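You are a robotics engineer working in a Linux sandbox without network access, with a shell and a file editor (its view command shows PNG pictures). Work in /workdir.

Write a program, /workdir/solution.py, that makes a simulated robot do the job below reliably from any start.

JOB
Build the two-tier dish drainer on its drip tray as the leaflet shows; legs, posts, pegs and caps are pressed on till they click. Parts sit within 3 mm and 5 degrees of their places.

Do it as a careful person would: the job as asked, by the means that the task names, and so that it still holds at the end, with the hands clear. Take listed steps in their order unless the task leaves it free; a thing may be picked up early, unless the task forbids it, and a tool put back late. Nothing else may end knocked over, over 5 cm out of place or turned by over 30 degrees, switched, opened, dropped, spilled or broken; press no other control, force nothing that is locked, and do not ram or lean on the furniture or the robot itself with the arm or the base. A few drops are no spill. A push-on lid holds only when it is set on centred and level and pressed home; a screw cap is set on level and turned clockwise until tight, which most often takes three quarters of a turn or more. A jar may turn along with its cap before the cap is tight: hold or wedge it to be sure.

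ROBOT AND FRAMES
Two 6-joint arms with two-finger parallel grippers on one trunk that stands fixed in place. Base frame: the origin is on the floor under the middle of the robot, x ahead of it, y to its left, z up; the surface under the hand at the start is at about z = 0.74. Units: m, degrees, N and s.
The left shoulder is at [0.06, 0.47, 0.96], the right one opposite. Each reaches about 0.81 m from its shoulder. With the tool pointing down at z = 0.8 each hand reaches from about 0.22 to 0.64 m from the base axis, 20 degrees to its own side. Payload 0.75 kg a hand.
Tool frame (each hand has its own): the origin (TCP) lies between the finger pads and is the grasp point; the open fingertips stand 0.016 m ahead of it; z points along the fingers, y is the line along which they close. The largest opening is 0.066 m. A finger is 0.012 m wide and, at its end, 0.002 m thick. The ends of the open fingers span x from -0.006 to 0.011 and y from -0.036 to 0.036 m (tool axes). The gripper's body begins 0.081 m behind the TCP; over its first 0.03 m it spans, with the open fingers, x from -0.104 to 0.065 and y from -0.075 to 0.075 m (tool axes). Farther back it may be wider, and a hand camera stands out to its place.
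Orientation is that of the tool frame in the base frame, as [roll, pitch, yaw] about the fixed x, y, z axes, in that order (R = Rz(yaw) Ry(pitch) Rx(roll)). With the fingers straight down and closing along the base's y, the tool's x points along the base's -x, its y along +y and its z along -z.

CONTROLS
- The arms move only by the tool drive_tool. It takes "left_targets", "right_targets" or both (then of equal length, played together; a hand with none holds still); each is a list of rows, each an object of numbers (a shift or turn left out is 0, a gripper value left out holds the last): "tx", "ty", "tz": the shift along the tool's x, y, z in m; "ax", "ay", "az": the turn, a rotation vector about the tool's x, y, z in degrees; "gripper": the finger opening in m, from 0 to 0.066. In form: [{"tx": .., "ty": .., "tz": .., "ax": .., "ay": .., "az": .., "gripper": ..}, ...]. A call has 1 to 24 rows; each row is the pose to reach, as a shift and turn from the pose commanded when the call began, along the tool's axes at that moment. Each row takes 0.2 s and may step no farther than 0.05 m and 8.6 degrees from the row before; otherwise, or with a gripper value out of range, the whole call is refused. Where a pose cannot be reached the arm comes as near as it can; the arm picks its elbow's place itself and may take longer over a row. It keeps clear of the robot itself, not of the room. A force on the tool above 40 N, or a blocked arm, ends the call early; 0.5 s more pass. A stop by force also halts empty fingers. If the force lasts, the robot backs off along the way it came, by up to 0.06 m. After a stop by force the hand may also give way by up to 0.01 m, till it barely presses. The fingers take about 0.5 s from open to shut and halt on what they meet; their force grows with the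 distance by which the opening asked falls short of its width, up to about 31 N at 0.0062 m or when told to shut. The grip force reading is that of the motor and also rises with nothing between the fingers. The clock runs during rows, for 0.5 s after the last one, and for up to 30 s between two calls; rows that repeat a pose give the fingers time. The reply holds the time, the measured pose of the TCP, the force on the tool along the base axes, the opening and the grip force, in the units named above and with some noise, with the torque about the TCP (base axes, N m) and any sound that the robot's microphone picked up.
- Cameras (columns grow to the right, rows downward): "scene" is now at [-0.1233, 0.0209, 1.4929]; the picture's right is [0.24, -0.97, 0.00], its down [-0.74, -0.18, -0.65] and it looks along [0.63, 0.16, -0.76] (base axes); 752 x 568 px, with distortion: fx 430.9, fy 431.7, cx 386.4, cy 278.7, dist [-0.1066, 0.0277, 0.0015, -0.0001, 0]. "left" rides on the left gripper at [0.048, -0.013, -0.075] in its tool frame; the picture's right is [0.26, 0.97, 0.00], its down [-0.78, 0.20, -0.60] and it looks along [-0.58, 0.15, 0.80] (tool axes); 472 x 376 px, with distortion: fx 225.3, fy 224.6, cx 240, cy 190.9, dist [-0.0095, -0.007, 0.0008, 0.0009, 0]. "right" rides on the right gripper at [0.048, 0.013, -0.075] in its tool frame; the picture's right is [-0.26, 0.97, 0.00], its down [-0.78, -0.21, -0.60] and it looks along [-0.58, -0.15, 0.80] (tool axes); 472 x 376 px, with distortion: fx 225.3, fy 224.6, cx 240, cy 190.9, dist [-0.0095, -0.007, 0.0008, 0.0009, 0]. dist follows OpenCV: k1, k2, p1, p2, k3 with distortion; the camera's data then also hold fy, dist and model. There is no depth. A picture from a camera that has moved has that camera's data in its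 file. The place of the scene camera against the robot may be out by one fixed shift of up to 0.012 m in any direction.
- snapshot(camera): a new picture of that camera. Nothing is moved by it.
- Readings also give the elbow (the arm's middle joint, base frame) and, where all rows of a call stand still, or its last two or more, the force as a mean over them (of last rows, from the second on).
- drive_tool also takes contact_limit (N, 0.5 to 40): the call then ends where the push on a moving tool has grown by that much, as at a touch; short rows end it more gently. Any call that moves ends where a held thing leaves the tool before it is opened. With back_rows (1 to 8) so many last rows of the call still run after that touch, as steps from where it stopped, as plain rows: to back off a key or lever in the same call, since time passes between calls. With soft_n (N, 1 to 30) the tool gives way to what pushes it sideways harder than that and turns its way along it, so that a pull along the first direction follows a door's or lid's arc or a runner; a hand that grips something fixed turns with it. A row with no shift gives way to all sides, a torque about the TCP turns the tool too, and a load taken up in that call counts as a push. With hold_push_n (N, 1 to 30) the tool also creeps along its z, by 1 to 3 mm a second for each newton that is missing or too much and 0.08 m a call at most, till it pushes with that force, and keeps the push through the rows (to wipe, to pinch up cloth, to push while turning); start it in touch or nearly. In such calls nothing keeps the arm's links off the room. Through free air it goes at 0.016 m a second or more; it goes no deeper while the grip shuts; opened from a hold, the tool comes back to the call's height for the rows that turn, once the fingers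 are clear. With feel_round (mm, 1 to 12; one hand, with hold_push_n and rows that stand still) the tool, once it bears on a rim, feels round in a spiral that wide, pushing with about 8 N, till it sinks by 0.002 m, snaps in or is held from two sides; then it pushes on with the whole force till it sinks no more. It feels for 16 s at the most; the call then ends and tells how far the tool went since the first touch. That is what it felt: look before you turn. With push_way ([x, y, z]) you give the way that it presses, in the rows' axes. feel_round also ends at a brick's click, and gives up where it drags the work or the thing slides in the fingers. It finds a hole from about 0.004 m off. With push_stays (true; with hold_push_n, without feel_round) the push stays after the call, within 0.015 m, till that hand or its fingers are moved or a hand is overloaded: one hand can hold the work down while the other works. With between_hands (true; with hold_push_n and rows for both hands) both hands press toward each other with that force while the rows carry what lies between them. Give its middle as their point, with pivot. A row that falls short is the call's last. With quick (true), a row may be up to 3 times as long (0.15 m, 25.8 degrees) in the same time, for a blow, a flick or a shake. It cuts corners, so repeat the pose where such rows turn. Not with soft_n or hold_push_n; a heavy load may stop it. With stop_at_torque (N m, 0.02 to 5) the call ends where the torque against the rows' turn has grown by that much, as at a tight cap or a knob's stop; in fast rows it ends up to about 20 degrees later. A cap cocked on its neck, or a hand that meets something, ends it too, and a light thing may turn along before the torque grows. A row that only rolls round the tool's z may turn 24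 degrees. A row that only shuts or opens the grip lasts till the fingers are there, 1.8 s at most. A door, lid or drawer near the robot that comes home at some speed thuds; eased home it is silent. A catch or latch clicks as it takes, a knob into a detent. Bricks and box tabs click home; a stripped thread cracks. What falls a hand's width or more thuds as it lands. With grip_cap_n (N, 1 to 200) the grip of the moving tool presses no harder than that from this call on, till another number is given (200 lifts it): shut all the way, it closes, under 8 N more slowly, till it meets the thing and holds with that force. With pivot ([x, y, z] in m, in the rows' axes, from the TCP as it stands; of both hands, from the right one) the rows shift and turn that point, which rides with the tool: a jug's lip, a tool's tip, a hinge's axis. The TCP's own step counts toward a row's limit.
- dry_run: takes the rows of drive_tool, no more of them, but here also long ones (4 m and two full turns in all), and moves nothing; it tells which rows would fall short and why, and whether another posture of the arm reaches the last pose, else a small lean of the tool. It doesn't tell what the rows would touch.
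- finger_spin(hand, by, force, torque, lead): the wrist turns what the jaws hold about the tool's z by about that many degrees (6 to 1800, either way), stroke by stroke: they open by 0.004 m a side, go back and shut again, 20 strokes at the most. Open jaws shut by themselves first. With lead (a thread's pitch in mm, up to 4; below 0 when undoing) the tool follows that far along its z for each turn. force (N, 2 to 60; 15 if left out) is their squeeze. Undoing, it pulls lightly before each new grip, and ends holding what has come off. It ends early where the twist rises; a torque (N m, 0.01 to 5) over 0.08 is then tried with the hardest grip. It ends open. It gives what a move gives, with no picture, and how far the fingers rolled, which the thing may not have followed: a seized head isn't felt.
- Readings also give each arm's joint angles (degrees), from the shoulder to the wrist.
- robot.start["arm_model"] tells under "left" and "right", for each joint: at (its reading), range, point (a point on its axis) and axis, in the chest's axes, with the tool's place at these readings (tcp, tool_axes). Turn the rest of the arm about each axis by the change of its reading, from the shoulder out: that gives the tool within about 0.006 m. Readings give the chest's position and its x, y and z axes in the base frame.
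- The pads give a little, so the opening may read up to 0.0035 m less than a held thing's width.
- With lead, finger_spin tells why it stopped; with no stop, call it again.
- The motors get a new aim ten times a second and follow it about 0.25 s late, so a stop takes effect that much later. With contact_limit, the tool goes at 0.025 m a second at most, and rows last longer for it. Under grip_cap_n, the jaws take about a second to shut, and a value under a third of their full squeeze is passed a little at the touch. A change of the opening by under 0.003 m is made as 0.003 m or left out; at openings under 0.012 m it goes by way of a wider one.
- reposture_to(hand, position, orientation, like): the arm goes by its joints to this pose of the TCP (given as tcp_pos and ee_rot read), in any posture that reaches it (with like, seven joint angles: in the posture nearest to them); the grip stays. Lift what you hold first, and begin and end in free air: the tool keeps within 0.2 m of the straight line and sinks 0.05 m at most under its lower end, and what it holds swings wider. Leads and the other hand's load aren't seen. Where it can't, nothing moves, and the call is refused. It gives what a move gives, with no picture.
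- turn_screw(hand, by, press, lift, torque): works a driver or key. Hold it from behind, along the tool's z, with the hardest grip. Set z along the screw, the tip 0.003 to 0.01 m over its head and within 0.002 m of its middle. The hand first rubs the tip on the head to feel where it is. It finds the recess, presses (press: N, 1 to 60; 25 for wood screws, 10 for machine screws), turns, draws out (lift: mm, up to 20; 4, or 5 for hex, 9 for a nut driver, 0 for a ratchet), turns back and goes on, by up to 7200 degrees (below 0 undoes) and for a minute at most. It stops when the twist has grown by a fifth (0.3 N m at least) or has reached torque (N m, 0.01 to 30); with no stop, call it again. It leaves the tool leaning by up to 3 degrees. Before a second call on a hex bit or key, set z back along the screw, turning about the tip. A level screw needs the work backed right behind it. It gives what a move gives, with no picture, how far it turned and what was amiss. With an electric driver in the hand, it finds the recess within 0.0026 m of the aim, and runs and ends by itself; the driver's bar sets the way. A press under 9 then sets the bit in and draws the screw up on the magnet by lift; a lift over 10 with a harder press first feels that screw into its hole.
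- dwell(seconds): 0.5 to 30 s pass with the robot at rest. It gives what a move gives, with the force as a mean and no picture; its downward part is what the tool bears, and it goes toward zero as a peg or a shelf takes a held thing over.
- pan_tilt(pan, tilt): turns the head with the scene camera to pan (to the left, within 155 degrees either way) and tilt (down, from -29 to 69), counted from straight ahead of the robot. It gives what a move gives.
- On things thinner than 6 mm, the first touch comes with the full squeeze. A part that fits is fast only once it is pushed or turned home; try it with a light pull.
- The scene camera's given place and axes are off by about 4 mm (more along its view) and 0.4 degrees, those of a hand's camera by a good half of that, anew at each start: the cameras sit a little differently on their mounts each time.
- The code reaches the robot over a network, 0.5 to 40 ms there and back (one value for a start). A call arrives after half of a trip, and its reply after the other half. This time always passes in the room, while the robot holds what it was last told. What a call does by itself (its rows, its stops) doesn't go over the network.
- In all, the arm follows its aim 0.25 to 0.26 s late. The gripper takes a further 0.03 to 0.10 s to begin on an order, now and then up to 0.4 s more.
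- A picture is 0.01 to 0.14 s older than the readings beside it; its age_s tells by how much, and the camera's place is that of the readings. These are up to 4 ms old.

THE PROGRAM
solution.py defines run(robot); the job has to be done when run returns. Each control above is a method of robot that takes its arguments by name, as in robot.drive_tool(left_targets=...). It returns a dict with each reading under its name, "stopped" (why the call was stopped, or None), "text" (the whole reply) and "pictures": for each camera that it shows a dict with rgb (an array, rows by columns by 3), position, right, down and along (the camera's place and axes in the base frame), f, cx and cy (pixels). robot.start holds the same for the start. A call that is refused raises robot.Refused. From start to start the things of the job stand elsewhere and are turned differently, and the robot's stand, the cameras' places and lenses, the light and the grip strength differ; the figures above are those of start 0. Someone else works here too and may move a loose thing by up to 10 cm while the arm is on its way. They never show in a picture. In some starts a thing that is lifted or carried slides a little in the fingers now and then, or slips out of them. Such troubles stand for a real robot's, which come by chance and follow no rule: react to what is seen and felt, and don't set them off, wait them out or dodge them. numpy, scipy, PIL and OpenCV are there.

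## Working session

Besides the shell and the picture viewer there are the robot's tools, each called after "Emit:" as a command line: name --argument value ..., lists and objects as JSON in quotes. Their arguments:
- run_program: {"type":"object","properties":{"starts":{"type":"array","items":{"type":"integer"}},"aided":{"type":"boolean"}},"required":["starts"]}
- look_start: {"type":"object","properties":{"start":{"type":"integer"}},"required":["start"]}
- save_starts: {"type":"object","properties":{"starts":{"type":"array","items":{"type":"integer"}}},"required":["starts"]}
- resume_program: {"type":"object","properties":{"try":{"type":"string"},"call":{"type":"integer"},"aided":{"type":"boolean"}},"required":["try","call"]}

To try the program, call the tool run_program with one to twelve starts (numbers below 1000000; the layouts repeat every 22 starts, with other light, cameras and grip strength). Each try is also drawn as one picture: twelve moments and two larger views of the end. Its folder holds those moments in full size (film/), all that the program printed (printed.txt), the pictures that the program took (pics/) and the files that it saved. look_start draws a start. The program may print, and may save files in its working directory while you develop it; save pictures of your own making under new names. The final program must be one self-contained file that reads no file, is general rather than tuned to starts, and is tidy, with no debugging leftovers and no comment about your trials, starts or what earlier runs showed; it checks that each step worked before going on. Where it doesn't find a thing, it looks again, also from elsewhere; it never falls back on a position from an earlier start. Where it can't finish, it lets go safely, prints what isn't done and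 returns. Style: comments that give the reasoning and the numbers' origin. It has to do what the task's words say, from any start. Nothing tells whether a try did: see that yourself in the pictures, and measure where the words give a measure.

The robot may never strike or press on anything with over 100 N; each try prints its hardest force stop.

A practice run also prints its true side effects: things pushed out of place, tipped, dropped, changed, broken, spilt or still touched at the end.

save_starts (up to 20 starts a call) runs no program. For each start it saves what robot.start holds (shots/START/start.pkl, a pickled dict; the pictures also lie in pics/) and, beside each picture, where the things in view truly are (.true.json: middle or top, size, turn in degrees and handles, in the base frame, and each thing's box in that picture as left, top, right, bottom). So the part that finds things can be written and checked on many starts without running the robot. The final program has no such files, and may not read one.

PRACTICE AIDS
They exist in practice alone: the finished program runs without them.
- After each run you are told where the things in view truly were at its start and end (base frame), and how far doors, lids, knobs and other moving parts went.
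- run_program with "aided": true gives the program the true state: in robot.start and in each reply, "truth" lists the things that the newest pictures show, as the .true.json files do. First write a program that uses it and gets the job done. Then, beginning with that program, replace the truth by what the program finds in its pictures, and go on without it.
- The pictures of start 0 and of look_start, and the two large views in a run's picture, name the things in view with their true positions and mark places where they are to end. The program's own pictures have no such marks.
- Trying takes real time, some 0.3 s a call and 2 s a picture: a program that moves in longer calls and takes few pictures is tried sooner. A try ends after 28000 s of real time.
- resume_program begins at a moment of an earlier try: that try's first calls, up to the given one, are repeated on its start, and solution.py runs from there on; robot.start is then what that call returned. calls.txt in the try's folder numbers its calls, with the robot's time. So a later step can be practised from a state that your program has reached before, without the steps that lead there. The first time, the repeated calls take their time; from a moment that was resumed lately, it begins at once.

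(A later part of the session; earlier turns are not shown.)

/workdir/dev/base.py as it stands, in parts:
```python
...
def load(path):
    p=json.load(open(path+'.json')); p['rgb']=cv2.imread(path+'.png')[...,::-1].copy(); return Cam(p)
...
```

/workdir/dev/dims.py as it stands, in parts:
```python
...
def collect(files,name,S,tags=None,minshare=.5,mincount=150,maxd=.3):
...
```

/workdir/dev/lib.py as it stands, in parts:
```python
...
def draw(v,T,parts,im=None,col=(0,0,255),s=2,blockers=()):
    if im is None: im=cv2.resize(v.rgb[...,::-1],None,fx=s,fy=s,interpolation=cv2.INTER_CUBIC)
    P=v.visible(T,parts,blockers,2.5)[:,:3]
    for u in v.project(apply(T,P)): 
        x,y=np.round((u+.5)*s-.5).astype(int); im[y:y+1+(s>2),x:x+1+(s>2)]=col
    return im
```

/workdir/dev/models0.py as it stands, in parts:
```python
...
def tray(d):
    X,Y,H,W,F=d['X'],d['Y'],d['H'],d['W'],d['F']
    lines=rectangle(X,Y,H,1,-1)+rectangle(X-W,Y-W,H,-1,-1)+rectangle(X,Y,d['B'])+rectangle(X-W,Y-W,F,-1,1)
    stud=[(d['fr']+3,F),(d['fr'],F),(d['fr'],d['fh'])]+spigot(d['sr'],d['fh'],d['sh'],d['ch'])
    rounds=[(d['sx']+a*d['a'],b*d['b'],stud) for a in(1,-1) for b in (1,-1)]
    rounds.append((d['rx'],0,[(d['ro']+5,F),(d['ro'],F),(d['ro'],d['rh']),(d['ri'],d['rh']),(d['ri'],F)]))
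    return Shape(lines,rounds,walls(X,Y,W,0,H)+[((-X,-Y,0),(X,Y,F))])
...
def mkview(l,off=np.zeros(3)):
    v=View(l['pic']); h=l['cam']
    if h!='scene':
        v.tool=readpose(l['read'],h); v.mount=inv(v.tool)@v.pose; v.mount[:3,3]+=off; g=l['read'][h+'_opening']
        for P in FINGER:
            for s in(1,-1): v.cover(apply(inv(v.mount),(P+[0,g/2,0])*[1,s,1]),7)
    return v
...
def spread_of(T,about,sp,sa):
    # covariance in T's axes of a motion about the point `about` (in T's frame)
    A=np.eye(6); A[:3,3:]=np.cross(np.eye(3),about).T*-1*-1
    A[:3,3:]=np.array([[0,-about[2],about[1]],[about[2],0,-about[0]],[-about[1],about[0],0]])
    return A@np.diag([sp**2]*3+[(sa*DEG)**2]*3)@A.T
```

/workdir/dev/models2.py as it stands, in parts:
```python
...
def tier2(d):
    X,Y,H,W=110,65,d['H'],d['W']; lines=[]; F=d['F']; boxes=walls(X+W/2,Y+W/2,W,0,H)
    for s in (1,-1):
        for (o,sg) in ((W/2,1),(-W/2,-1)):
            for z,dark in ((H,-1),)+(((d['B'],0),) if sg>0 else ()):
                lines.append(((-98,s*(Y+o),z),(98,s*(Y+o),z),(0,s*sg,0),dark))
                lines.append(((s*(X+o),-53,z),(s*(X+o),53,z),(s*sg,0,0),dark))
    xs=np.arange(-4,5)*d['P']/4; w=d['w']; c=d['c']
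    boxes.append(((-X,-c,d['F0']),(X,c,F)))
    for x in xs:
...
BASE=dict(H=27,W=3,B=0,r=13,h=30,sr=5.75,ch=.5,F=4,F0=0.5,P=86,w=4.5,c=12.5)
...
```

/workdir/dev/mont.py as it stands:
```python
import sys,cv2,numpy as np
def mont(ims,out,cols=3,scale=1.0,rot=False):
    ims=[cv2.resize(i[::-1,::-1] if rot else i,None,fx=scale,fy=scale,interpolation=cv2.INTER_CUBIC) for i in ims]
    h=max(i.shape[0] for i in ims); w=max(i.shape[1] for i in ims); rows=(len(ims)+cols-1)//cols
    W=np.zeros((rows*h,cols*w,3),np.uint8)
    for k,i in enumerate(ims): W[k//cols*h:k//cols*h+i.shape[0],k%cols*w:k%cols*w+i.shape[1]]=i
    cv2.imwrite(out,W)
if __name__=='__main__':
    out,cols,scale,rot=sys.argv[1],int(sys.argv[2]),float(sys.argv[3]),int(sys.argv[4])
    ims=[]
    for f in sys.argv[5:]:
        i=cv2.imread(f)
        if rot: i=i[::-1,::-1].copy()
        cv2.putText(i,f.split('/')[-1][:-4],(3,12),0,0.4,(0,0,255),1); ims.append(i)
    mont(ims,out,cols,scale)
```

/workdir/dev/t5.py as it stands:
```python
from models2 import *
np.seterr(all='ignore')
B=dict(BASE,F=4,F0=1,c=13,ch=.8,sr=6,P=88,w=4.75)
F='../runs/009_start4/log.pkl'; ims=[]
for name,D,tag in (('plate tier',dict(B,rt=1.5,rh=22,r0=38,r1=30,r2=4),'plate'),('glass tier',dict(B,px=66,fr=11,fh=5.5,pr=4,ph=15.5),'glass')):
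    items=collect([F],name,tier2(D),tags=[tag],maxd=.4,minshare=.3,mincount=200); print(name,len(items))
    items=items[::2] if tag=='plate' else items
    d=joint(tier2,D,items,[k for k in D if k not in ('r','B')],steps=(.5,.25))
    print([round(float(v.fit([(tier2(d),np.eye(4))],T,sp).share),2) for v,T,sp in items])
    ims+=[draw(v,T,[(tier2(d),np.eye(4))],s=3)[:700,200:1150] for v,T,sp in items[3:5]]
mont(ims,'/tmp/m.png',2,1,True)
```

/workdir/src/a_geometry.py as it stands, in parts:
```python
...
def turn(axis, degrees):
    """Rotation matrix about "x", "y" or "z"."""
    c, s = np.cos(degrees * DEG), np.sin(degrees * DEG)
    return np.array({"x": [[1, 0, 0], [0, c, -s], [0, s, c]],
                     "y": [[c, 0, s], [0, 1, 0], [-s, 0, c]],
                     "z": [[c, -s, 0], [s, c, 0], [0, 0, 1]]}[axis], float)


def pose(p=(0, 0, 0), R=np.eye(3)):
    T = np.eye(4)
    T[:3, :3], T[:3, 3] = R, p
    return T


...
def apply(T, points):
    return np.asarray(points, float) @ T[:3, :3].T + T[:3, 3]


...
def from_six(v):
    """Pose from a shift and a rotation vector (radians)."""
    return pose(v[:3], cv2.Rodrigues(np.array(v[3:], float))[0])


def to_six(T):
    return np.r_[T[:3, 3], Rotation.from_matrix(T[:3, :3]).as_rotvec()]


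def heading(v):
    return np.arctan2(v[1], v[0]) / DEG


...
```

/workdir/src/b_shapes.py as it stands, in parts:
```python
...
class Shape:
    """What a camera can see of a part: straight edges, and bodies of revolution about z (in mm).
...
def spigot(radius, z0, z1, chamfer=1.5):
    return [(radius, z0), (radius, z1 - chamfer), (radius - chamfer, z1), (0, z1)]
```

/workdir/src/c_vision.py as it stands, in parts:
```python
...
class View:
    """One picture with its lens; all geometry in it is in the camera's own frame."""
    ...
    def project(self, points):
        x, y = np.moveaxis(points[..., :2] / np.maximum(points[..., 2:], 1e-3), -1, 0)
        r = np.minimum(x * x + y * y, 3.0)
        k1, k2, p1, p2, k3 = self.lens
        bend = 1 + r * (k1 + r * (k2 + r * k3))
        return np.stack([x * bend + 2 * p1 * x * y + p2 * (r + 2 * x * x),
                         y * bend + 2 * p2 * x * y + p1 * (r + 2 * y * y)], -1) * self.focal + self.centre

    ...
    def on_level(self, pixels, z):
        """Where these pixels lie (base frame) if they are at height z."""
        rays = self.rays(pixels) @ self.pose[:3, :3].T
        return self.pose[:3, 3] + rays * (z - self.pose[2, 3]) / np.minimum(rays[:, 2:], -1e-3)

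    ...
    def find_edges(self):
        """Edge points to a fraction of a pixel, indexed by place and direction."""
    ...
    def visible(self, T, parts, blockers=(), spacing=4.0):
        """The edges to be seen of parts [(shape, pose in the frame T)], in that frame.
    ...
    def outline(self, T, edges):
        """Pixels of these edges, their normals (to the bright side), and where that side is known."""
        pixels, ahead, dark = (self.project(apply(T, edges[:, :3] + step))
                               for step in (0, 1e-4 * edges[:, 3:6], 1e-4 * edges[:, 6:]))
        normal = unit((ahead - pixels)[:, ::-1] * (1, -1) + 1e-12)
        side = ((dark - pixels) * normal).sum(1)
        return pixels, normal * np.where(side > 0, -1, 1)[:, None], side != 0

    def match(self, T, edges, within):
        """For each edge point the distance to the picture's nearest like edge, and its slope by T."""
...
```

View /tmp/m.png

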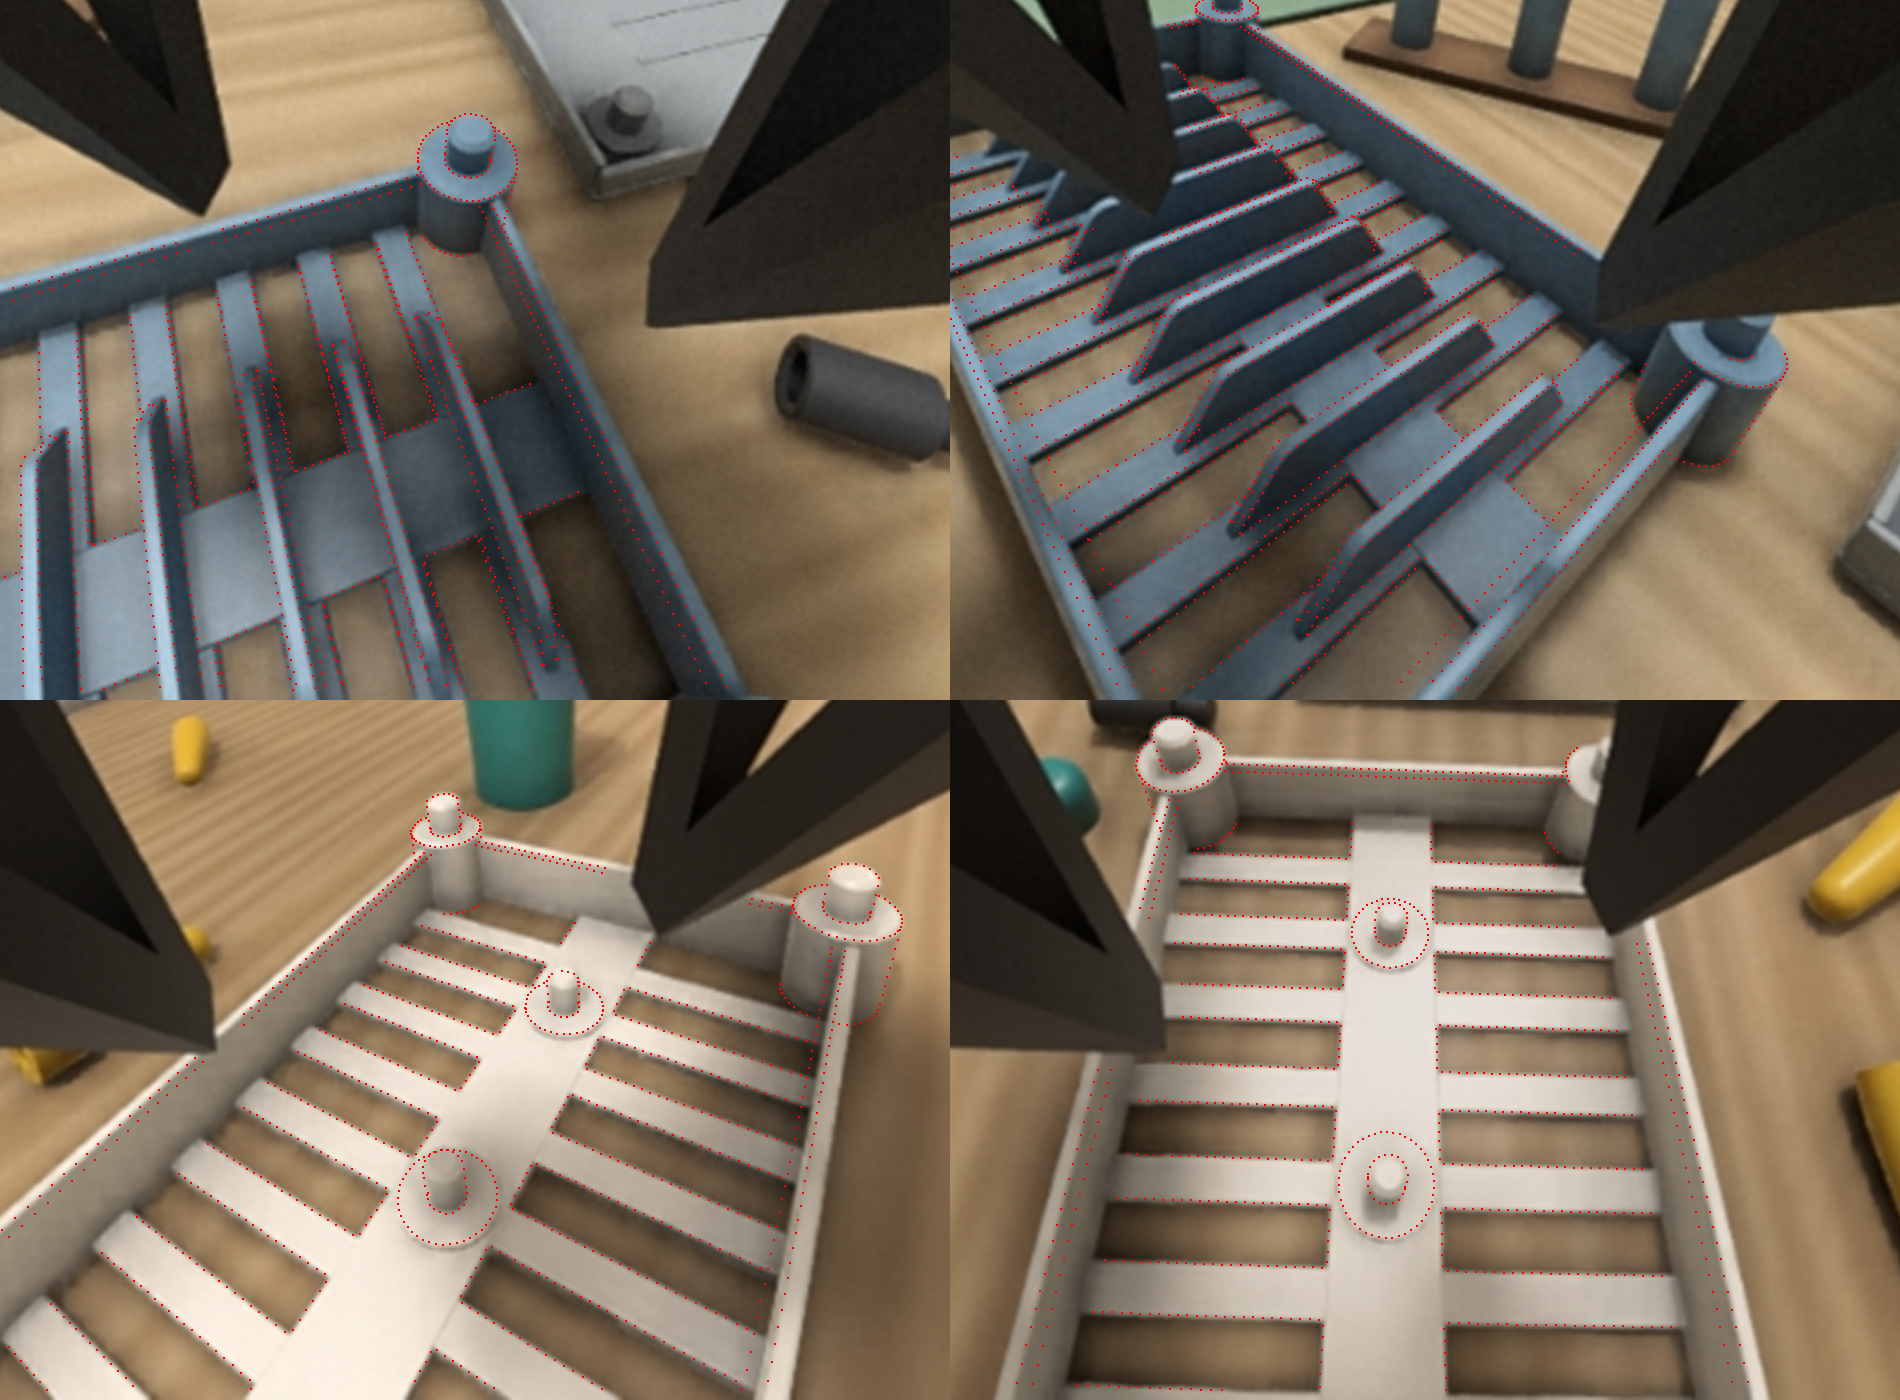

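```bash
cd /workdir/dev; sed -i "s/X,Y,H,W=110,65,d\['H'\],d\['W'\]; lines=\[\]; F=/X,Y,H,W=110+d['ox'],65+d['oy'],d['H'],d['W']; lines=[]; F=/" models2.py; sed -i "s/F=4,F0=1,c=13,ch=.8,sr=6,P=88,w=4.75/F=4,F0=0,c=13,ch=1.2,sr=6,P=88,w=4.75,ox=1.5,oy=1.5,H=28/; s/r0=38,r1=30/r0=39,r1=29/; s/pr=4,ph=15.5/pr=4.5,ph=16/; s/not in ('r','B')/not in ('r','F0')/; s/steps=(.5,.25)/steps=(.5,.25,.25)/" t5.py; time python t5.py
```

```text
plate tier 12
0.747 {'H': 29.0, 'W': 3, 'B': 0, 'r': 13, 'h': 30, 'sr': 6, 'ch': 1.2, 'F': 4.5, 'F0': 0, 'P': 88, 'w': 4.75, 'c': 12.5, 'ox': 2.0, 'oy': 2.0, 'rt': 1.5, 'rh': 22, 'r0': 39, 'r1': 29, 'r2': 4.5}
0.77 {'H': 28.25, 'W': 3.25, 'B': 0, 'r': 13, 'h': 29.75, 'sr': 6, 'ch': 1.2, 'F': 4.5, 'F0': 0, 'P': 87.75, 'w': 4.5, 'c': 12.5, 'ox': 2.0, 'oy': 2.0, 'rt': 1.5, 'rh': 22.25, 'r0': 39, 'r1': 28.5, 'r2': 4.5}
0.777 {'H': 28.0, 'W': 3.25, 'B': 0, 'r': 13, 'h': 29.5, 'sr': 5.75, 'ch': 1.2, 'F': 4.5, 'F0': 0, 'P': 87.75, 'w': 4.5, 'c': 12.5, 'ox': 2.0, 'oy': 2.25, 'rt': 1.5, 'rh': 22.25, 'r0': 39, 'r1': 28.5, 'r2': 4.75}
[0.8, 0.8, 0.79, 0.79, 0.79, 0.77]
glass tier 6
0.767 {'H': 28.5, 'W': 3, 'B': 0, 'r': 13, 'h': 29.5, 'sr': 6, 'ch': 1.2, 'F': 4, 'F0': 0, 'P': 87.5, 'w': 4.75, 'c': 13, 'ox': 1.0, 'oy': 1.5, 'px': 66, 'fr': 11, 'fh': 6.0, 'pr': 4.5, 'ph': 16}
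0.783 {'H': 28.25, 'W': 3.25, 'B': 0, 'r': 13, 'h': 29.0, 'sr': 5.75, 'ch': 1.2, 'F': 4, 'F0': 0, 'P': 87.5, 'w': 4.75, 'c': 13, 'ox': 1.0, 'oy': 1.75, 'px': 65.75, 'fr': 11.25, 'fh': 6.5, 'pr': 4.5, 'ph': 16}
0.785 {'H': 28.25, 'W': 3.25, 'B': 0, 'r': 13, 'h': 29.0, 'sr': 5.75, 'ch': 1.2, 'F': 4.25, 'F0': 0, 'P': 87.5, 'w': 4.75, 'c': 13, 'ox': 1.25, 'oy': 1.75, 'px': 65.75, 'fr': 11.25, 'fh': 6.5, 'pr': 4.5, 'ph': 16}
[0.8, 0.8, 0.85, 0.73, 0.81, 0.79]
real	1m16.536s
user	1m18.547s
sys	0m0.406s
```

View /tmp/m.png

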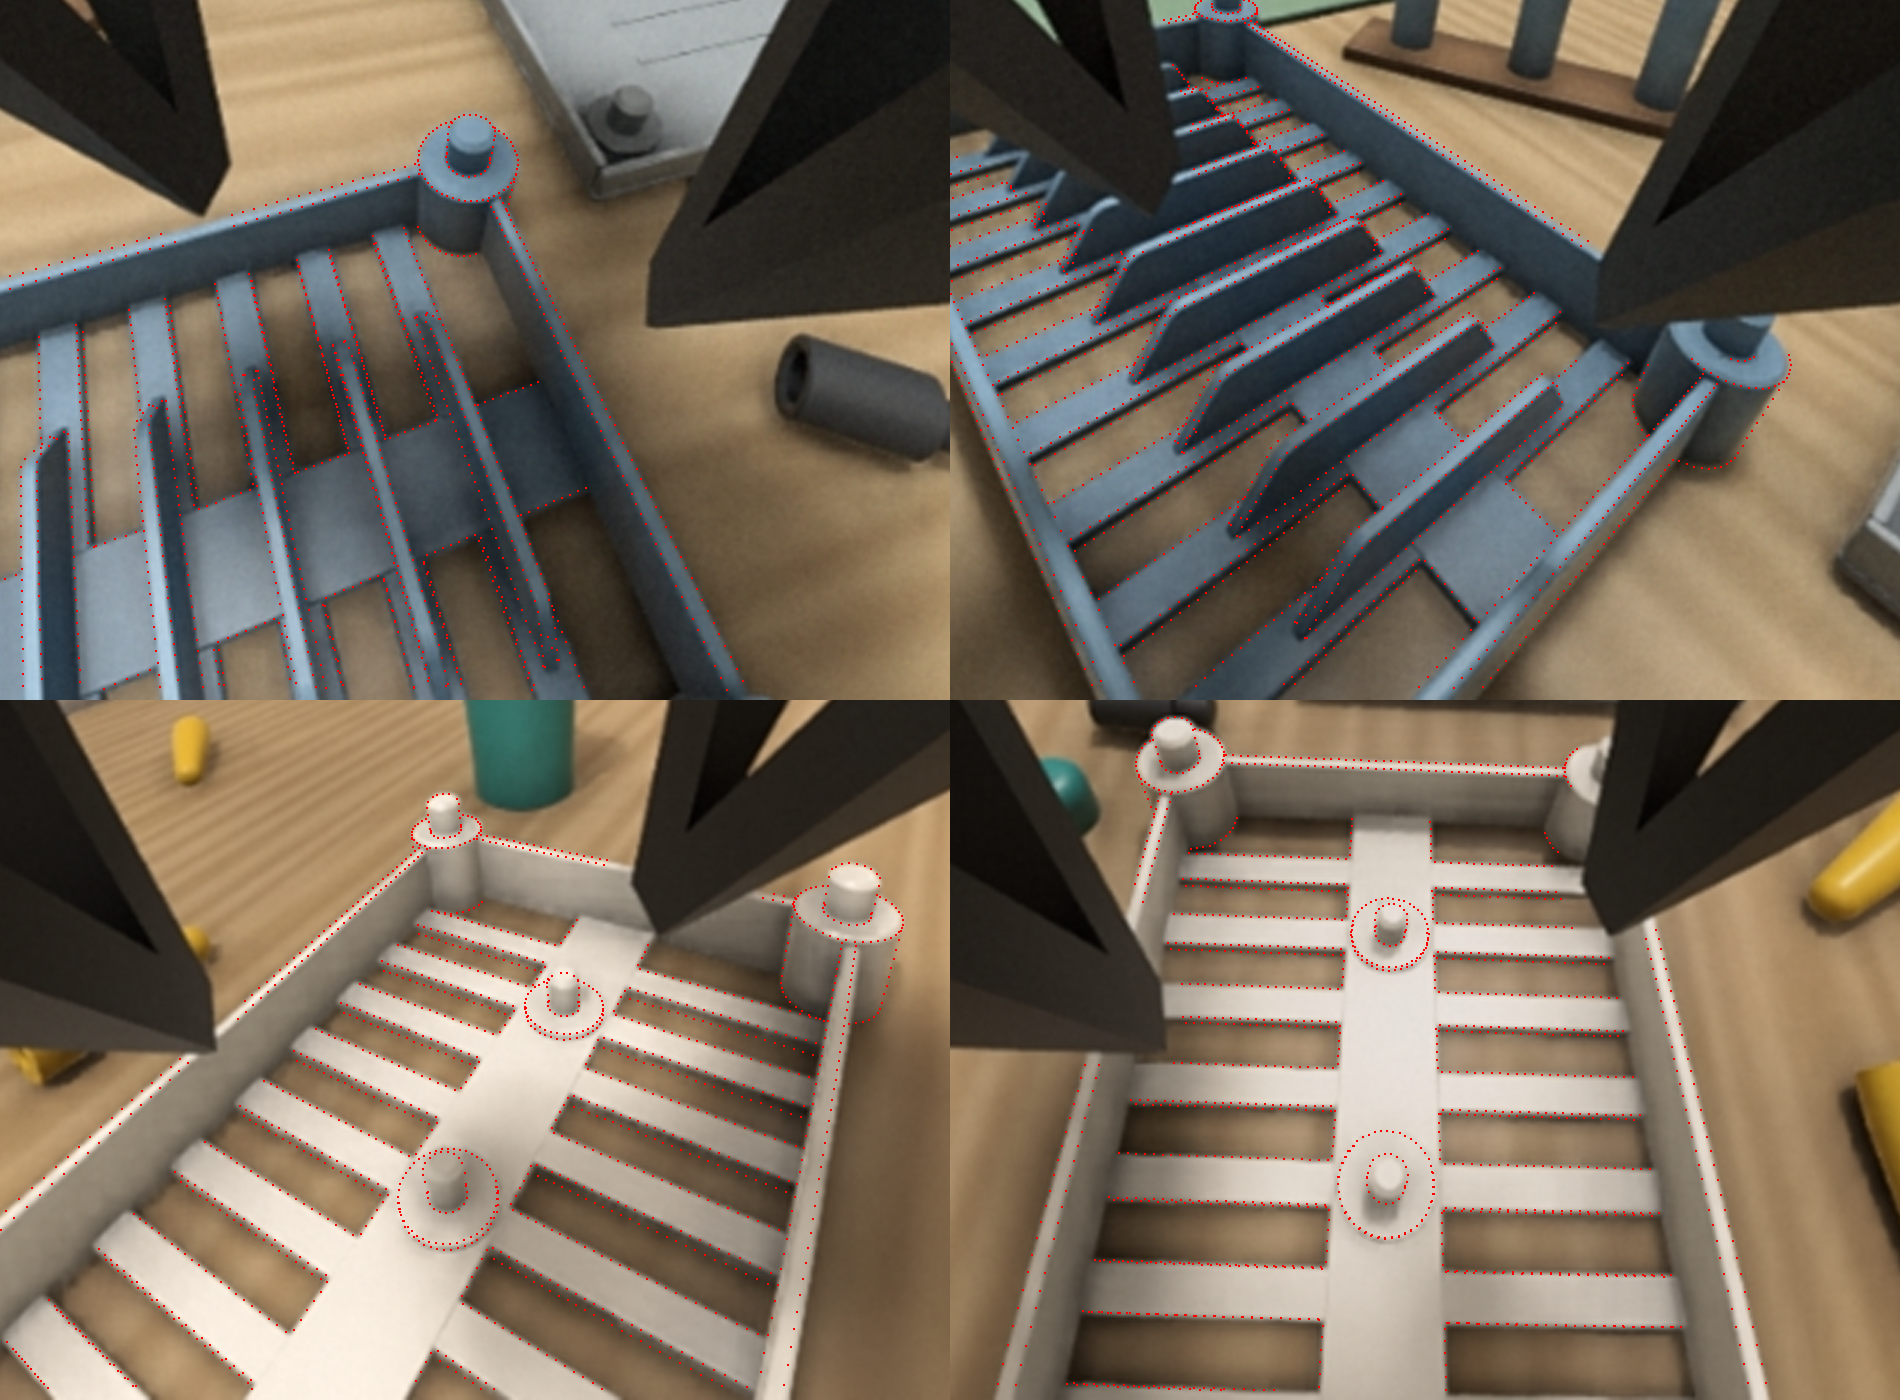

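```bash
cd /workdir/dev; cat >> dims.py <<'EOF'
def bundle(make,d,items,free,widths=(3,2.5,2,2,1.6,1.6,1.4,1.4,1.4,1.4),spacing=3.0,damp=2.0,quiet=False):
    # items: [view,T,spread,(expected)]
    d=dict(d); n=len(free)
    for w in widths:
        S=[(make(d),np.eye(4))]; Sd=[[(make(dict(d,**{k:d[k]+1e-5})),np.eye(4))] for k in free]
        H=np.eye(n)/damp**2*10; g=np.zeros(n); back=[]; sh=[]
        for it in items:
            v,T,sp=it[:3]; v.find_edges(); P=v.visible(T,S,(),spacing)
            if len(P)<8: back.append(None); continue
            e,J=v.match(T,P,w); pix,nrm,_=v.outline(T,P); D=np.zeros((len(P),n))
            for i,s in enumerate(Sd):
                Q=v.visible(T,s,(),spacing)
                if Q.shape==P.shape: D[:,i]=np.clip(((v.project(apply(T,Q[:,:3]))-pix)*nrm).sum(1)/1e-5,-8,8)
            W=np.maximum(1-(e/w)**2,0)**2; Ki=np.linalg.inv(sp); ex=it[3] if len(it)>3 else T
            A=np.linalg.inv((J.T*W)@J+Ki); B=(J.T*W)@D; b=J.T@(W*e)-Ki@to_six(inv(ex)@T)
            H+=(D.T*W)@D-B.T@A@B; g+=D.T@(W*e)-B.T@A@b; back.append((A,B,b)); sh.append(np.exp(-.5*(e/.8)**2).mean())
        x=np.linalg.solve(H,g)*1.3
        for it,bk in zip(items,back):
            if bk: it[1]=it[1]@from_six(bk[0]@(bk[2]-bk[1]@x))
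        for k,dx in zip(free,x): d[k]+=dx
    if not quiet: print('%.3f'%np.mean(sh),' '.join('%s=%.2f(%.2f)'%(k,d[k],s) for k,s in zip(free,np.sqrt(np.diag(np.linalg.inv(H))))),flush=True)
    return d
EOF
cat > t5.py <<'EOF'
from models2 import *
np.seterr(all='ignore')
B=dict(BASE,F=4,F0=0,c=13,ch=1.2,sr=6,P=88,w=4.75,ox=1.5,oy=1.5,H=28)
F=['../runs/009_start4/log.pkl','../runs/005_start0/log.pkl']; ims=[]
for name,D,tag in (('plate tier',dict(B,rt=1.5,rh=22,r0=39,r1=29,r2=4.5),'plate'),('glass tier',dict(B,px=66,fr=11,fh=6,pr=4.5,ph=16),'glass')):
    items=collect(F,name,tier2(D),maxd=.25,minshare=.55,mincount=300); print(name,len(items))
    for k in range(2): D=bundle(tier2,D,items,[k for k in D if k not in('F0',)])
    print([round(float(v.fit([(tier2(D),np.eye(4))],T,sp).share),2) for v,T,sp in items])
    ims+=[draw(v,T,[(tier2(D),np.eye(4))],s=3)[:700,200:1150] for v,T,sp in (items[8],items[4 if tag=='glass' else 11])]
mont(ims,'/tmp/m.png',2,1,True)
EOF
time python t5.py
```

```text
plate tier 18
0.807 H=26.67(0.06) W=3.12(0.03) B=0.27(0.16) r=12.90(0.02) h=29.27(0.07) sr=5.68(0.04) ch=0.86(0.12) F=4.13(0.05) P=88.01(0.03) w=4.63(0.01) c=12.58(0.03) ox=2.73(0.03) oy=2.75(0.03) rt=1.42(0.01) rh=22.00(0.05) r0=39.63(0.37) r1=27.76(0.08) r2=4.89(0.52)
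0.807 H=26.67(0.06) W=3.12(0.03) B=0.26(0.16) r=12.90(0.02) h=29.27(0.07) sr=5.68(0.04) ch=0.86(0.12) F=4.13(0.05) P=88.01(0.03) w=4.63(0.01) c=12.58(0.03) ox=2.73(0.03) oy=2.75(0.03) rt=1.42(0.01) rh=22.00(0.05) r0=39.61(0.37) r1=27.75(0.08) r2=4.92(0.52)
[0.8, 0.79, 0.82, 0.82, 0.78, 0.83, 0.81, 0.82, 0.83, 0.86, 0.78, 0.81, 0.79, 0.82, 0.92, 0.82, 0.73, 0.79]
glass tier 16
0.788 H=26.80(0.07) W=3.34(0.03) B=1.22(0.15) r=13.02(0.03) h=29.49(0.08) sr=5.72(0.05) ch=0.65(0.14) F=4.14(0.06) P=87.89(0.04) w=4.86(0.01) c=12.95(0.03) ox=2.80(0.06) oy=2.79(0.03) px=65.77(0.05) fr=11.79(0.03) fh=6.68(0.08) pr=4.44(0.04) ph=17.61(0.19)
0.788 H=26.86(0.07) W=3.34(0.03) B=1.27(0.15) r=13.03(0.03) h=29.56(0.08) sr=5.72(0.05) ch=0.58(0.14) F=4.20(0.06) P=87.89(0.04) w=4.86(0.01) c=12.95(0.03) ox=2.80(0.06) oy=2.80(0.03) px=65.78(0.05) fr=11.87(0.03) fh=6.78(0.08) pr=4.45(0.04) ph=17.59(0.19)
[0.79, 0.79, 0.86, 0.76, 0.81, 0.79, 0.76, 0.75, 0.72, 0.74, 0.84, 0.77, 0.81, 0.79, 0.85, 0.83]
real	2m49.465s
user	2m56.875s
sys	0m0.520s
```

```bash
cd /workdir/dev; cat > t6.py <<'EOF'
from models2 import *
np.seterr(all='ignore')
leg=lambda d:Shape(rounds=[(0,0,[(d['so'],3),(d['so'],0),(d['r'],0),(d['r'],d['h'])]+spigot(d['sr'],d['h'],d['L'],d['ch']))])
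post=lambda d:Shape(rounds=[(0,0,[(0,0),(d['r'],0),(d['r'],d['h'])]+spigot(d['sr'],d['h'],d['L'],d['ch']))])
cap=lambda d:Shape(rounds=[(0,0,[(0,0),(d['r0'],0),(d['r'],d['h1']),(d['r2'],17),(d['r3'],19.3),(d['r4'],d['L']-.4),(0,d['L'])])])
cup=lambda d:Shape(rounds=[(0,0,[(0,0),(d['r0'],0),(d['r'],d['L']),(d['ri'],d['L']),(d['ri']-1,d['L']-20)])])
peg=lambda d:Shape(rounds=[(0,0,[(d['so'],3),(d['so'],0),(d['r'],0),(d['r1'],12),(d['r2'],35),(d['r3'],d['L']-5),(d['r4'],d['L']-1.5),(0,d['L'])])])
L=pickle.load(open('../runs/009_start4/log.pkl','rb')); tr=L[0]['truth']
L5=pickle.load(open('../runs/005_start0/log.pkl','rb')); tr5=L5[-1]['truth']
def lying(c,yaw,r,half,dip=0): 
    R=turn('z',yaw)@turn('y',90+dip); return pose(np.r_[c[:2],.74+r]-R[:,2]*half,R)
def go(tag,make,D,poses,free,LL=L,ms=.5):
    items=[]; S=[(make(D),np.eye(4))]
    for l in LL:
        if l['tag']!=tag: continue
        v=mkview(l)
        for Ws in poses:
            fs=[]
            for W in Ws:
                T=inv(v.pose)@W
                if np.linalg.norm(T[:3,3])>.27: continue
                sp=spread_of(T,(inv(W)@v.tool)[:3,3],.005,2)+np.diag([.002**2]*3+[.03**2]*3)*(9 if tag=='peg' else 1)
                fs.append((v.fit(S,T,sp),sp,T))
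            if fs:
                f,sp,T=max(fs,key=lambda a:a[0].share)
                if f.share>ms and f.count>35: items.append([v,f.pose,sp,T])
    print(tag,len(items))
    for k in range(2): D=bundle(make,D,items,free,quiet=k==0,spacing=2.)
    out=[]
    for v,T,_,_ in items[:6]:
        im=draw(v,T,[(make(D),np.eye(4))],s=3); u=(v.project(apply(T,[0,0,D['L']/2000]))*3).astype(int); im=np.pad(im,((400,400),(400,400),(0,0)))
        r=190 if tag in('cup','post','peg') else 110
        out.append(cv2.resize(im[u[1]+400-r:u[1]+400+r,u[0]+400-r:u[0]+400+r],(300,300),interpolation=cv2.INTER_AREA if r>150 else cv2.INTER_CUBIC))
    return out+[np.zeros((300,300,3),np.uint8)]*(6-len(out))
T=lambda n,tr=tr:[t for t in tr if t['name']==n]
ims=go('leg',leg,dict(so=6.2,r=10.5,h=30,sr=5.7,L=42,ch=.8),[[lying(t['centre'],t['yaw']+k,.0105,.021) for k in(0,180)] for t in T('short leg')],['so','r','h','sr','ch'])
up=lambda n:[[pose(t['centre'][:2]+[t['foot_top_z'][0]])] for t in T(n)]
ims+=go('post',post,dict(r=10.5,h=95,sr=5.7,L=107,ch=.8),up('long post'),['r','h','sr','ch'])
ims+=go('cap',cap,dict(r0=12,r=12,h1=13,r2=10.5,r3=7.5,r4=4,L=21),up('corner cap'),['r0','h1','r2','r3','r4','L'])
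ims+=go('cup',cup,dict(r0=23.5,r=27.4,ri=25,L=85),up('cutlery cup'),['r0','r','ri'])
c=View(L[0]['pic']); hsv=cv2.cvtColor(c.rgb,cv2.COLOR_RGB2HSV); m=((hsv[...,0]>17)&(hsv[...,0]<32)&(hsv[...,1]>175)).astype(np.uint8)
n,lab,st,ce=cv2.connectedComponentsWithStats(m); P=[]
for i in range(1,n):
    if 60<st[i,4]<400:
        p=c.on_level(np.argwhere(lab==i)[:,::-1],.75); m0=p.mean(0); y=heading(np.linalg.svd(p-m0,full_matrices=False)[2][0])
        if m0[0]<.72 and m0[1]<.3: print(m0,y); P.append([lying(m0,y+k,.0095,.03,3.5) for k in (0,180)])
ims+=go('peg',peg,dict(so=4.8,r=11,r1=10.6,r2=8.8,r3=6.5,r4=4.5,L=66),P,['so','r','r1','r2','r3','r4','L'],ms=.3)
mont(ims,'/tmp/m.png',6)
EOF
time python t6.py
```

```text
leg 8
0.842 so=6.10(0.12) r=10.35(0.04) h=29.69(0.08) sr=5.89(0.05) ch=1.65(0.16)
post 9
0.857 r=10.10(0.08) h=94.26(0.27) sr=5.63(0.06) ch=1.61(0.33)
cap 6
0.927 r0=12.11(0.14) h1=13.07(0.55) r2=11.46(0.12) r3=7.50(0.63) r4=4.00(0.63) L=21.00(0.63)
cup 5
0.786 r0=23.56(0.14) r=27.16(0.12) ri=25.04(0.12)
[ 0.59 -0.19  0.75] -143.42188508712442
[ 0.56 -0.29  0.75] 84.88236243901416
peg 9
0.867 so=6.59(0.18) r=11.31(0.13) r1=11.50(0.12) r2=9.59(0.12) r3=6.96(0.10) r4=4.29(0.39) L=69.43(0.54)
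real	0m9.949s
user	0m13.743s
sys	0m0.272s
```

View /tmp/m.png

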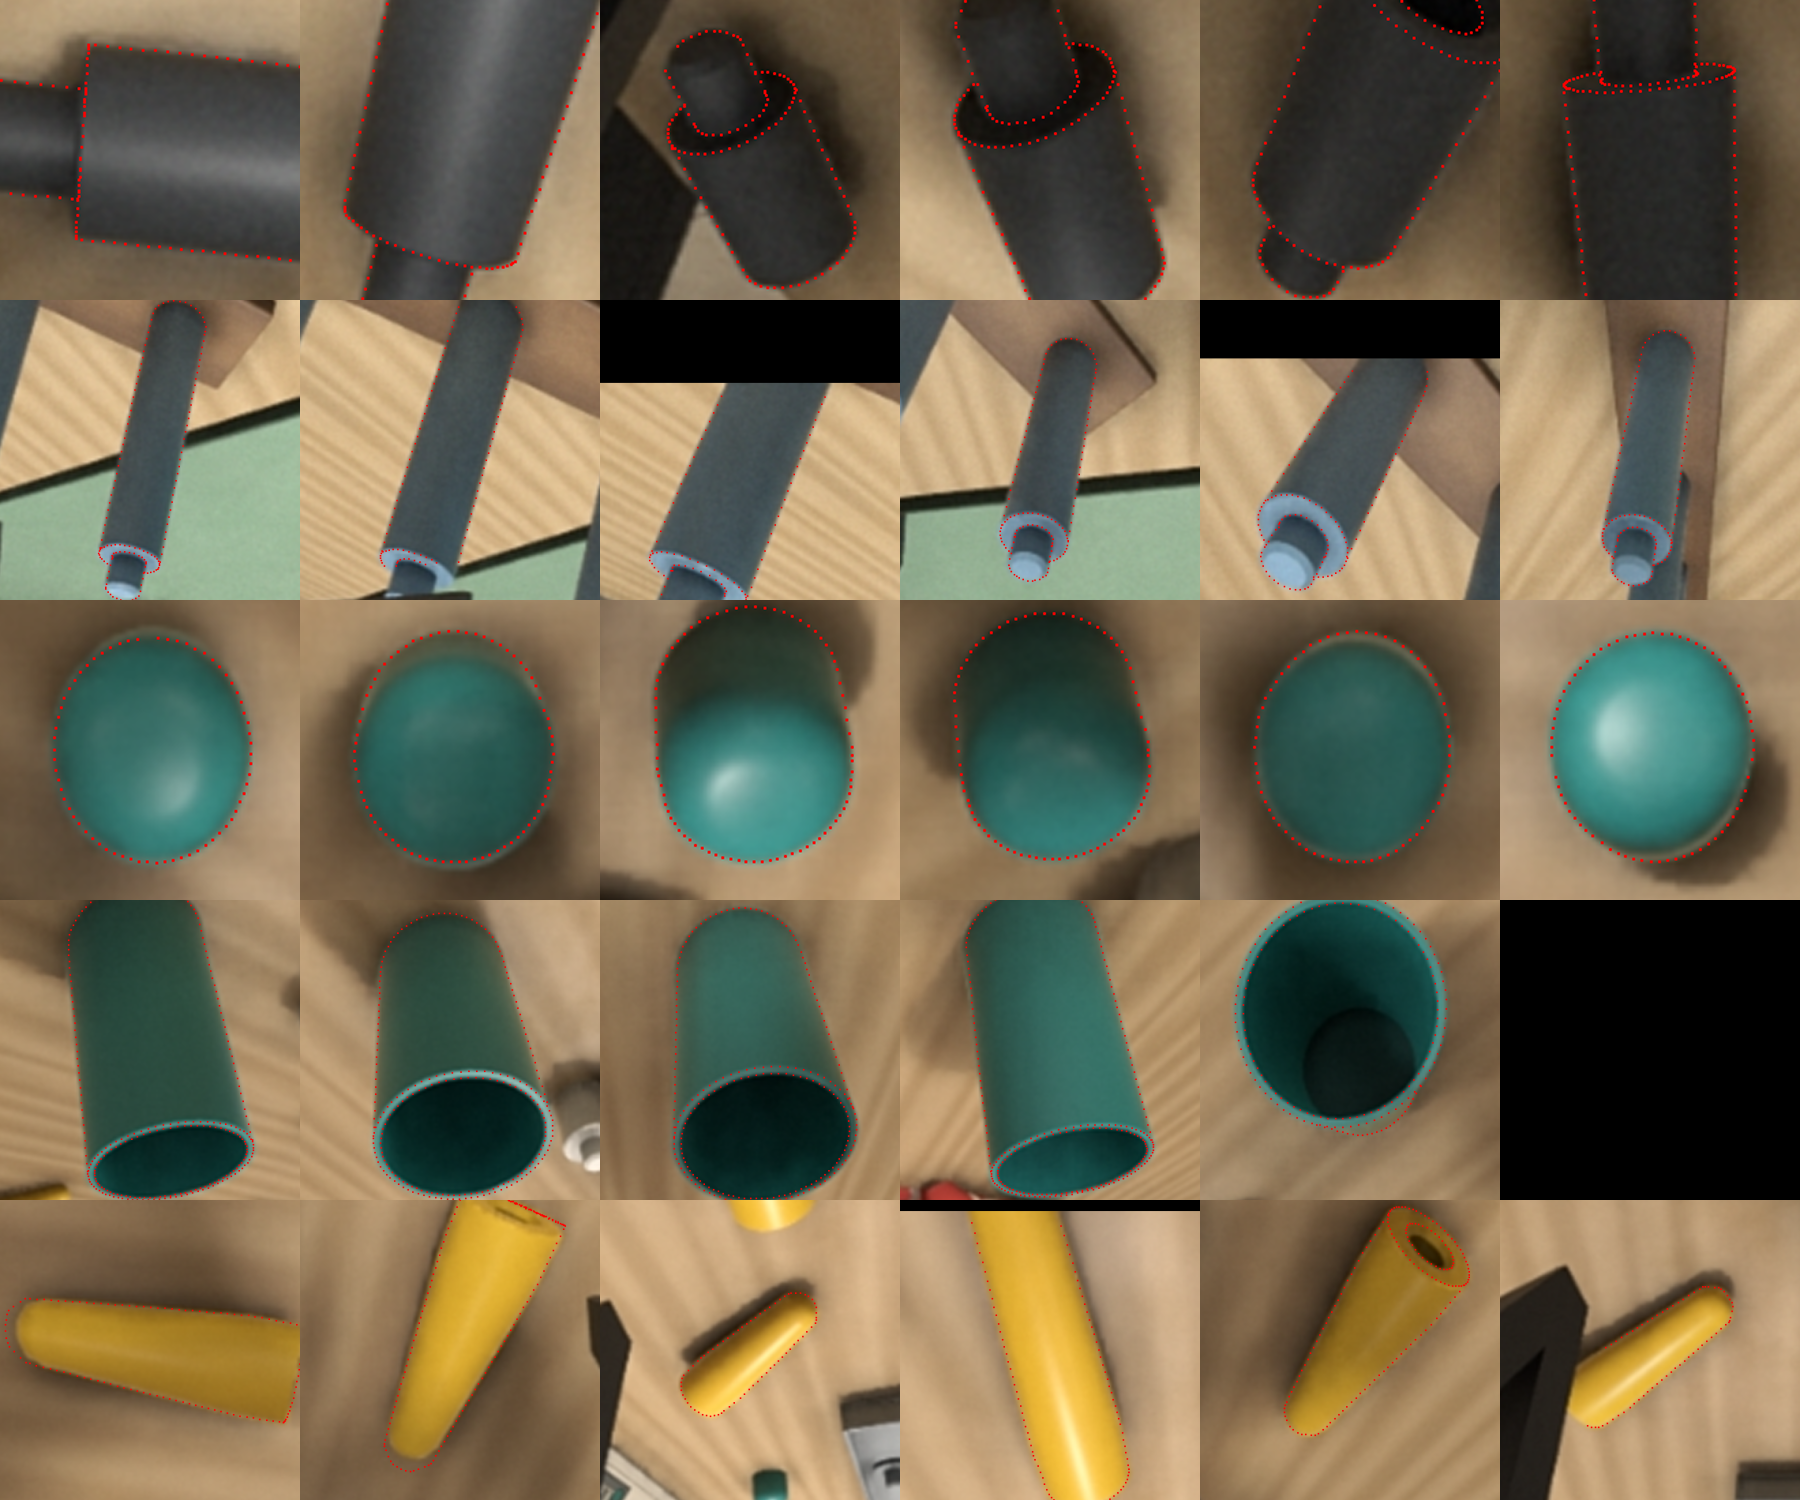

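```bash
cd /workdir/dev; python - <<'EOF'
import pickle
seen=set()
for f in ('../runs/009_start4/log.pkl','../runs/005_start0/log.pkl'):
  for l in pickle.load(open(f,'rb')):
    for t in l['truth'] or []:
        k=(t['name'],tuple(t['centre']))
        if k not in seen and t['name'] not in('short leg','long post','corner cap'): seen.add(k); print({a:b for a,b in t.items() if a!='box'})
EOF
python - <<'EOF'
import pickle,cv2,sys
sys.path.insert(0,'/workdir/dev')
from mont import mont
L=pickle.load(open('/workdir/runs/009_start4/log.pkl','rb'));L5=pickle.load(open('/workdir/runs/005_start0/log.pkl','rb'))
import numpy as np
g=lambda im:(255*(im[...,::-1]/255.)**.5).astype(np.uint8)
mont([g(L[16]['pic']['rgb'][5:95,200:290]),g(L5[6]['pic']['rgb'][40:130,55:145]),g(L[33]['pic']['rgb'][25:115,290:380]),L5[15]['pic']['rgb'][60:150,210:300,::-1]],'/tmp/m.png',4,4.5,True)
EOF
```

```text
{'name': 'drip tray', 'centre': [0.491, 0.034, 0.751], 'size': [0.33, 0.172, 0.022], 'yaw': -91.0, 'tilt': 0, 'foot_top_z': [0.74, 0.762]}
{'name': 'cutlery cup', 'centre': [0.52, -0.505, 0.783], 'size': [0.055, 0.054, 0.085], 'yaw': -85.0, 'tilt': 0, 'foot_top_z': [0.74, 0.825]}
{'name': 'plate tier', 'centre': [0.349, 0.346, 0.761], 'size': [0.246, 0.156, 0.042], 'yaw': -89.0, 'tilt': 0, 'foot_top_z': [0.74, 0.782]}
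{'name': 'glass tier', 'centre': [0.44, -0.302, 0.761], 'size': [0.246, 0.156, 0.042], 'yaw': -90.0, 'tilt': 0, 'foot_top_z': [0.74, 0.782]}
{'name': 'drip tray', 'centre': [0.491, 0.179, 0.751], 'size': [0.33, 0.172, 0.022], 'yaw': -91.0, 'tilt': 0, 'foot_top_z': [0.74, 0.762]}
{'name': 'cutlery cup', 'centre': [0.644, 0.093, 0.783], 'size': [0.055, 0.054, 0.085], 'yaw': 125.0, 'tilt': 0, 'foot_top_z': [0.74, 0.825]}
{'name': 'plate tier', 'centre': [0.403, 0.526, 0.761], 'size': [0.246, 0.156, 0.042], 'yaw': 126.0, 'tilt': 0, 'foot_top_z': [0.74, 0.782]}
{'name': 'glass tier', 'centre': [0.441, -0.165, 0.761], 'size': [0.246, 0.156, 0.042], 'yaw': -87.0, 'tilt': 0, 'foot_top_z': [0.74, 0.782]}
```

View /tmp/m.png

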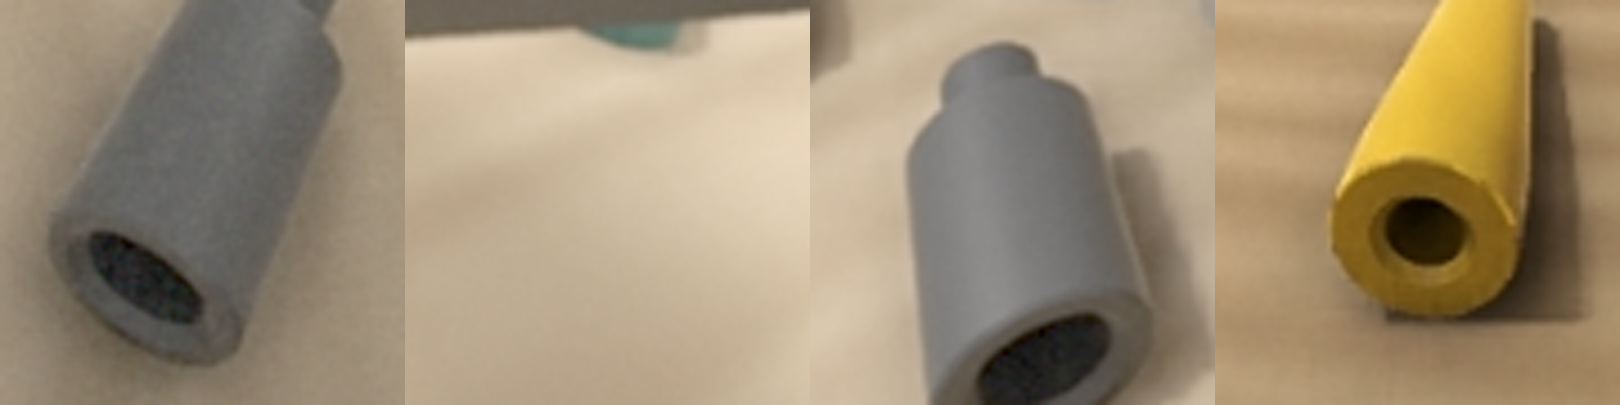

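```bash
cd /workdir; python - <<'EOF'
import json,glob
for f in sorted(glob.glob('shots/*/pics/*.true.json')):
    for t in json.load(open(f))['things']:
        if 'peg' in t['name'] or t['name'] not in ('short leg','long post','corner cap','drip tray','cutlery cup','plate tier','glass tier'): print(f[6:25],t)
EOF
cd dev; cat > t7.py <<'EOF'
from models2 import *
np.seterr(all='ignore')
items=collect(['../runs/005_start0/log.pkl','../runs/006_start0/log.pkl','../runs/006_start4/log.pkl','../runs/006_start8/log.pkl'],'drip tray',tray(TRAY0),maxd=.25,minshare=.6); print(len(items))
D=TRAY0
for k in range(2): D=bundle(tray,D,items[::2],[k for k in D if k not in ('a',)])
EOF
time python t7.py
```

```text
15
0.744 X=165.26(0.20) Y=85.95(0.10) B=3.46(0.47) H=17.36(0.29) W=2.79(0.05) F=6.44(0.29) fr=11.91(0.05) fh=10.54(0.30) sr=5.76(0.07) sh=22.98(0.46) ch=1.60(0.48) sx=-34.97(0.18) b=64.79(0.08) rx=124.70(0.21) ro=30.06(0.13) ri=25.54(0.13) rh=19.18(0.34)
0.744 X=165.28(0.20) Y=85.95(0.10) B=3.77(0.47) H=17.66(0.29) W=2.78(0.05) F=6.74(0.29) fr=11.91(0.05) fh=10.84(0.30) sr=5.77(0.07) sh=23.45(0.46) ch=1.79(0.48) sx=-34.99(0.18) b=64.79(0.08) rx=124.69(0.21) ro=30.07(0.13) ri=25.55(0.13) rh=19.47(0.34)
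real	0m14.104s
user	0m15.583s
sys	0m0.297s
```

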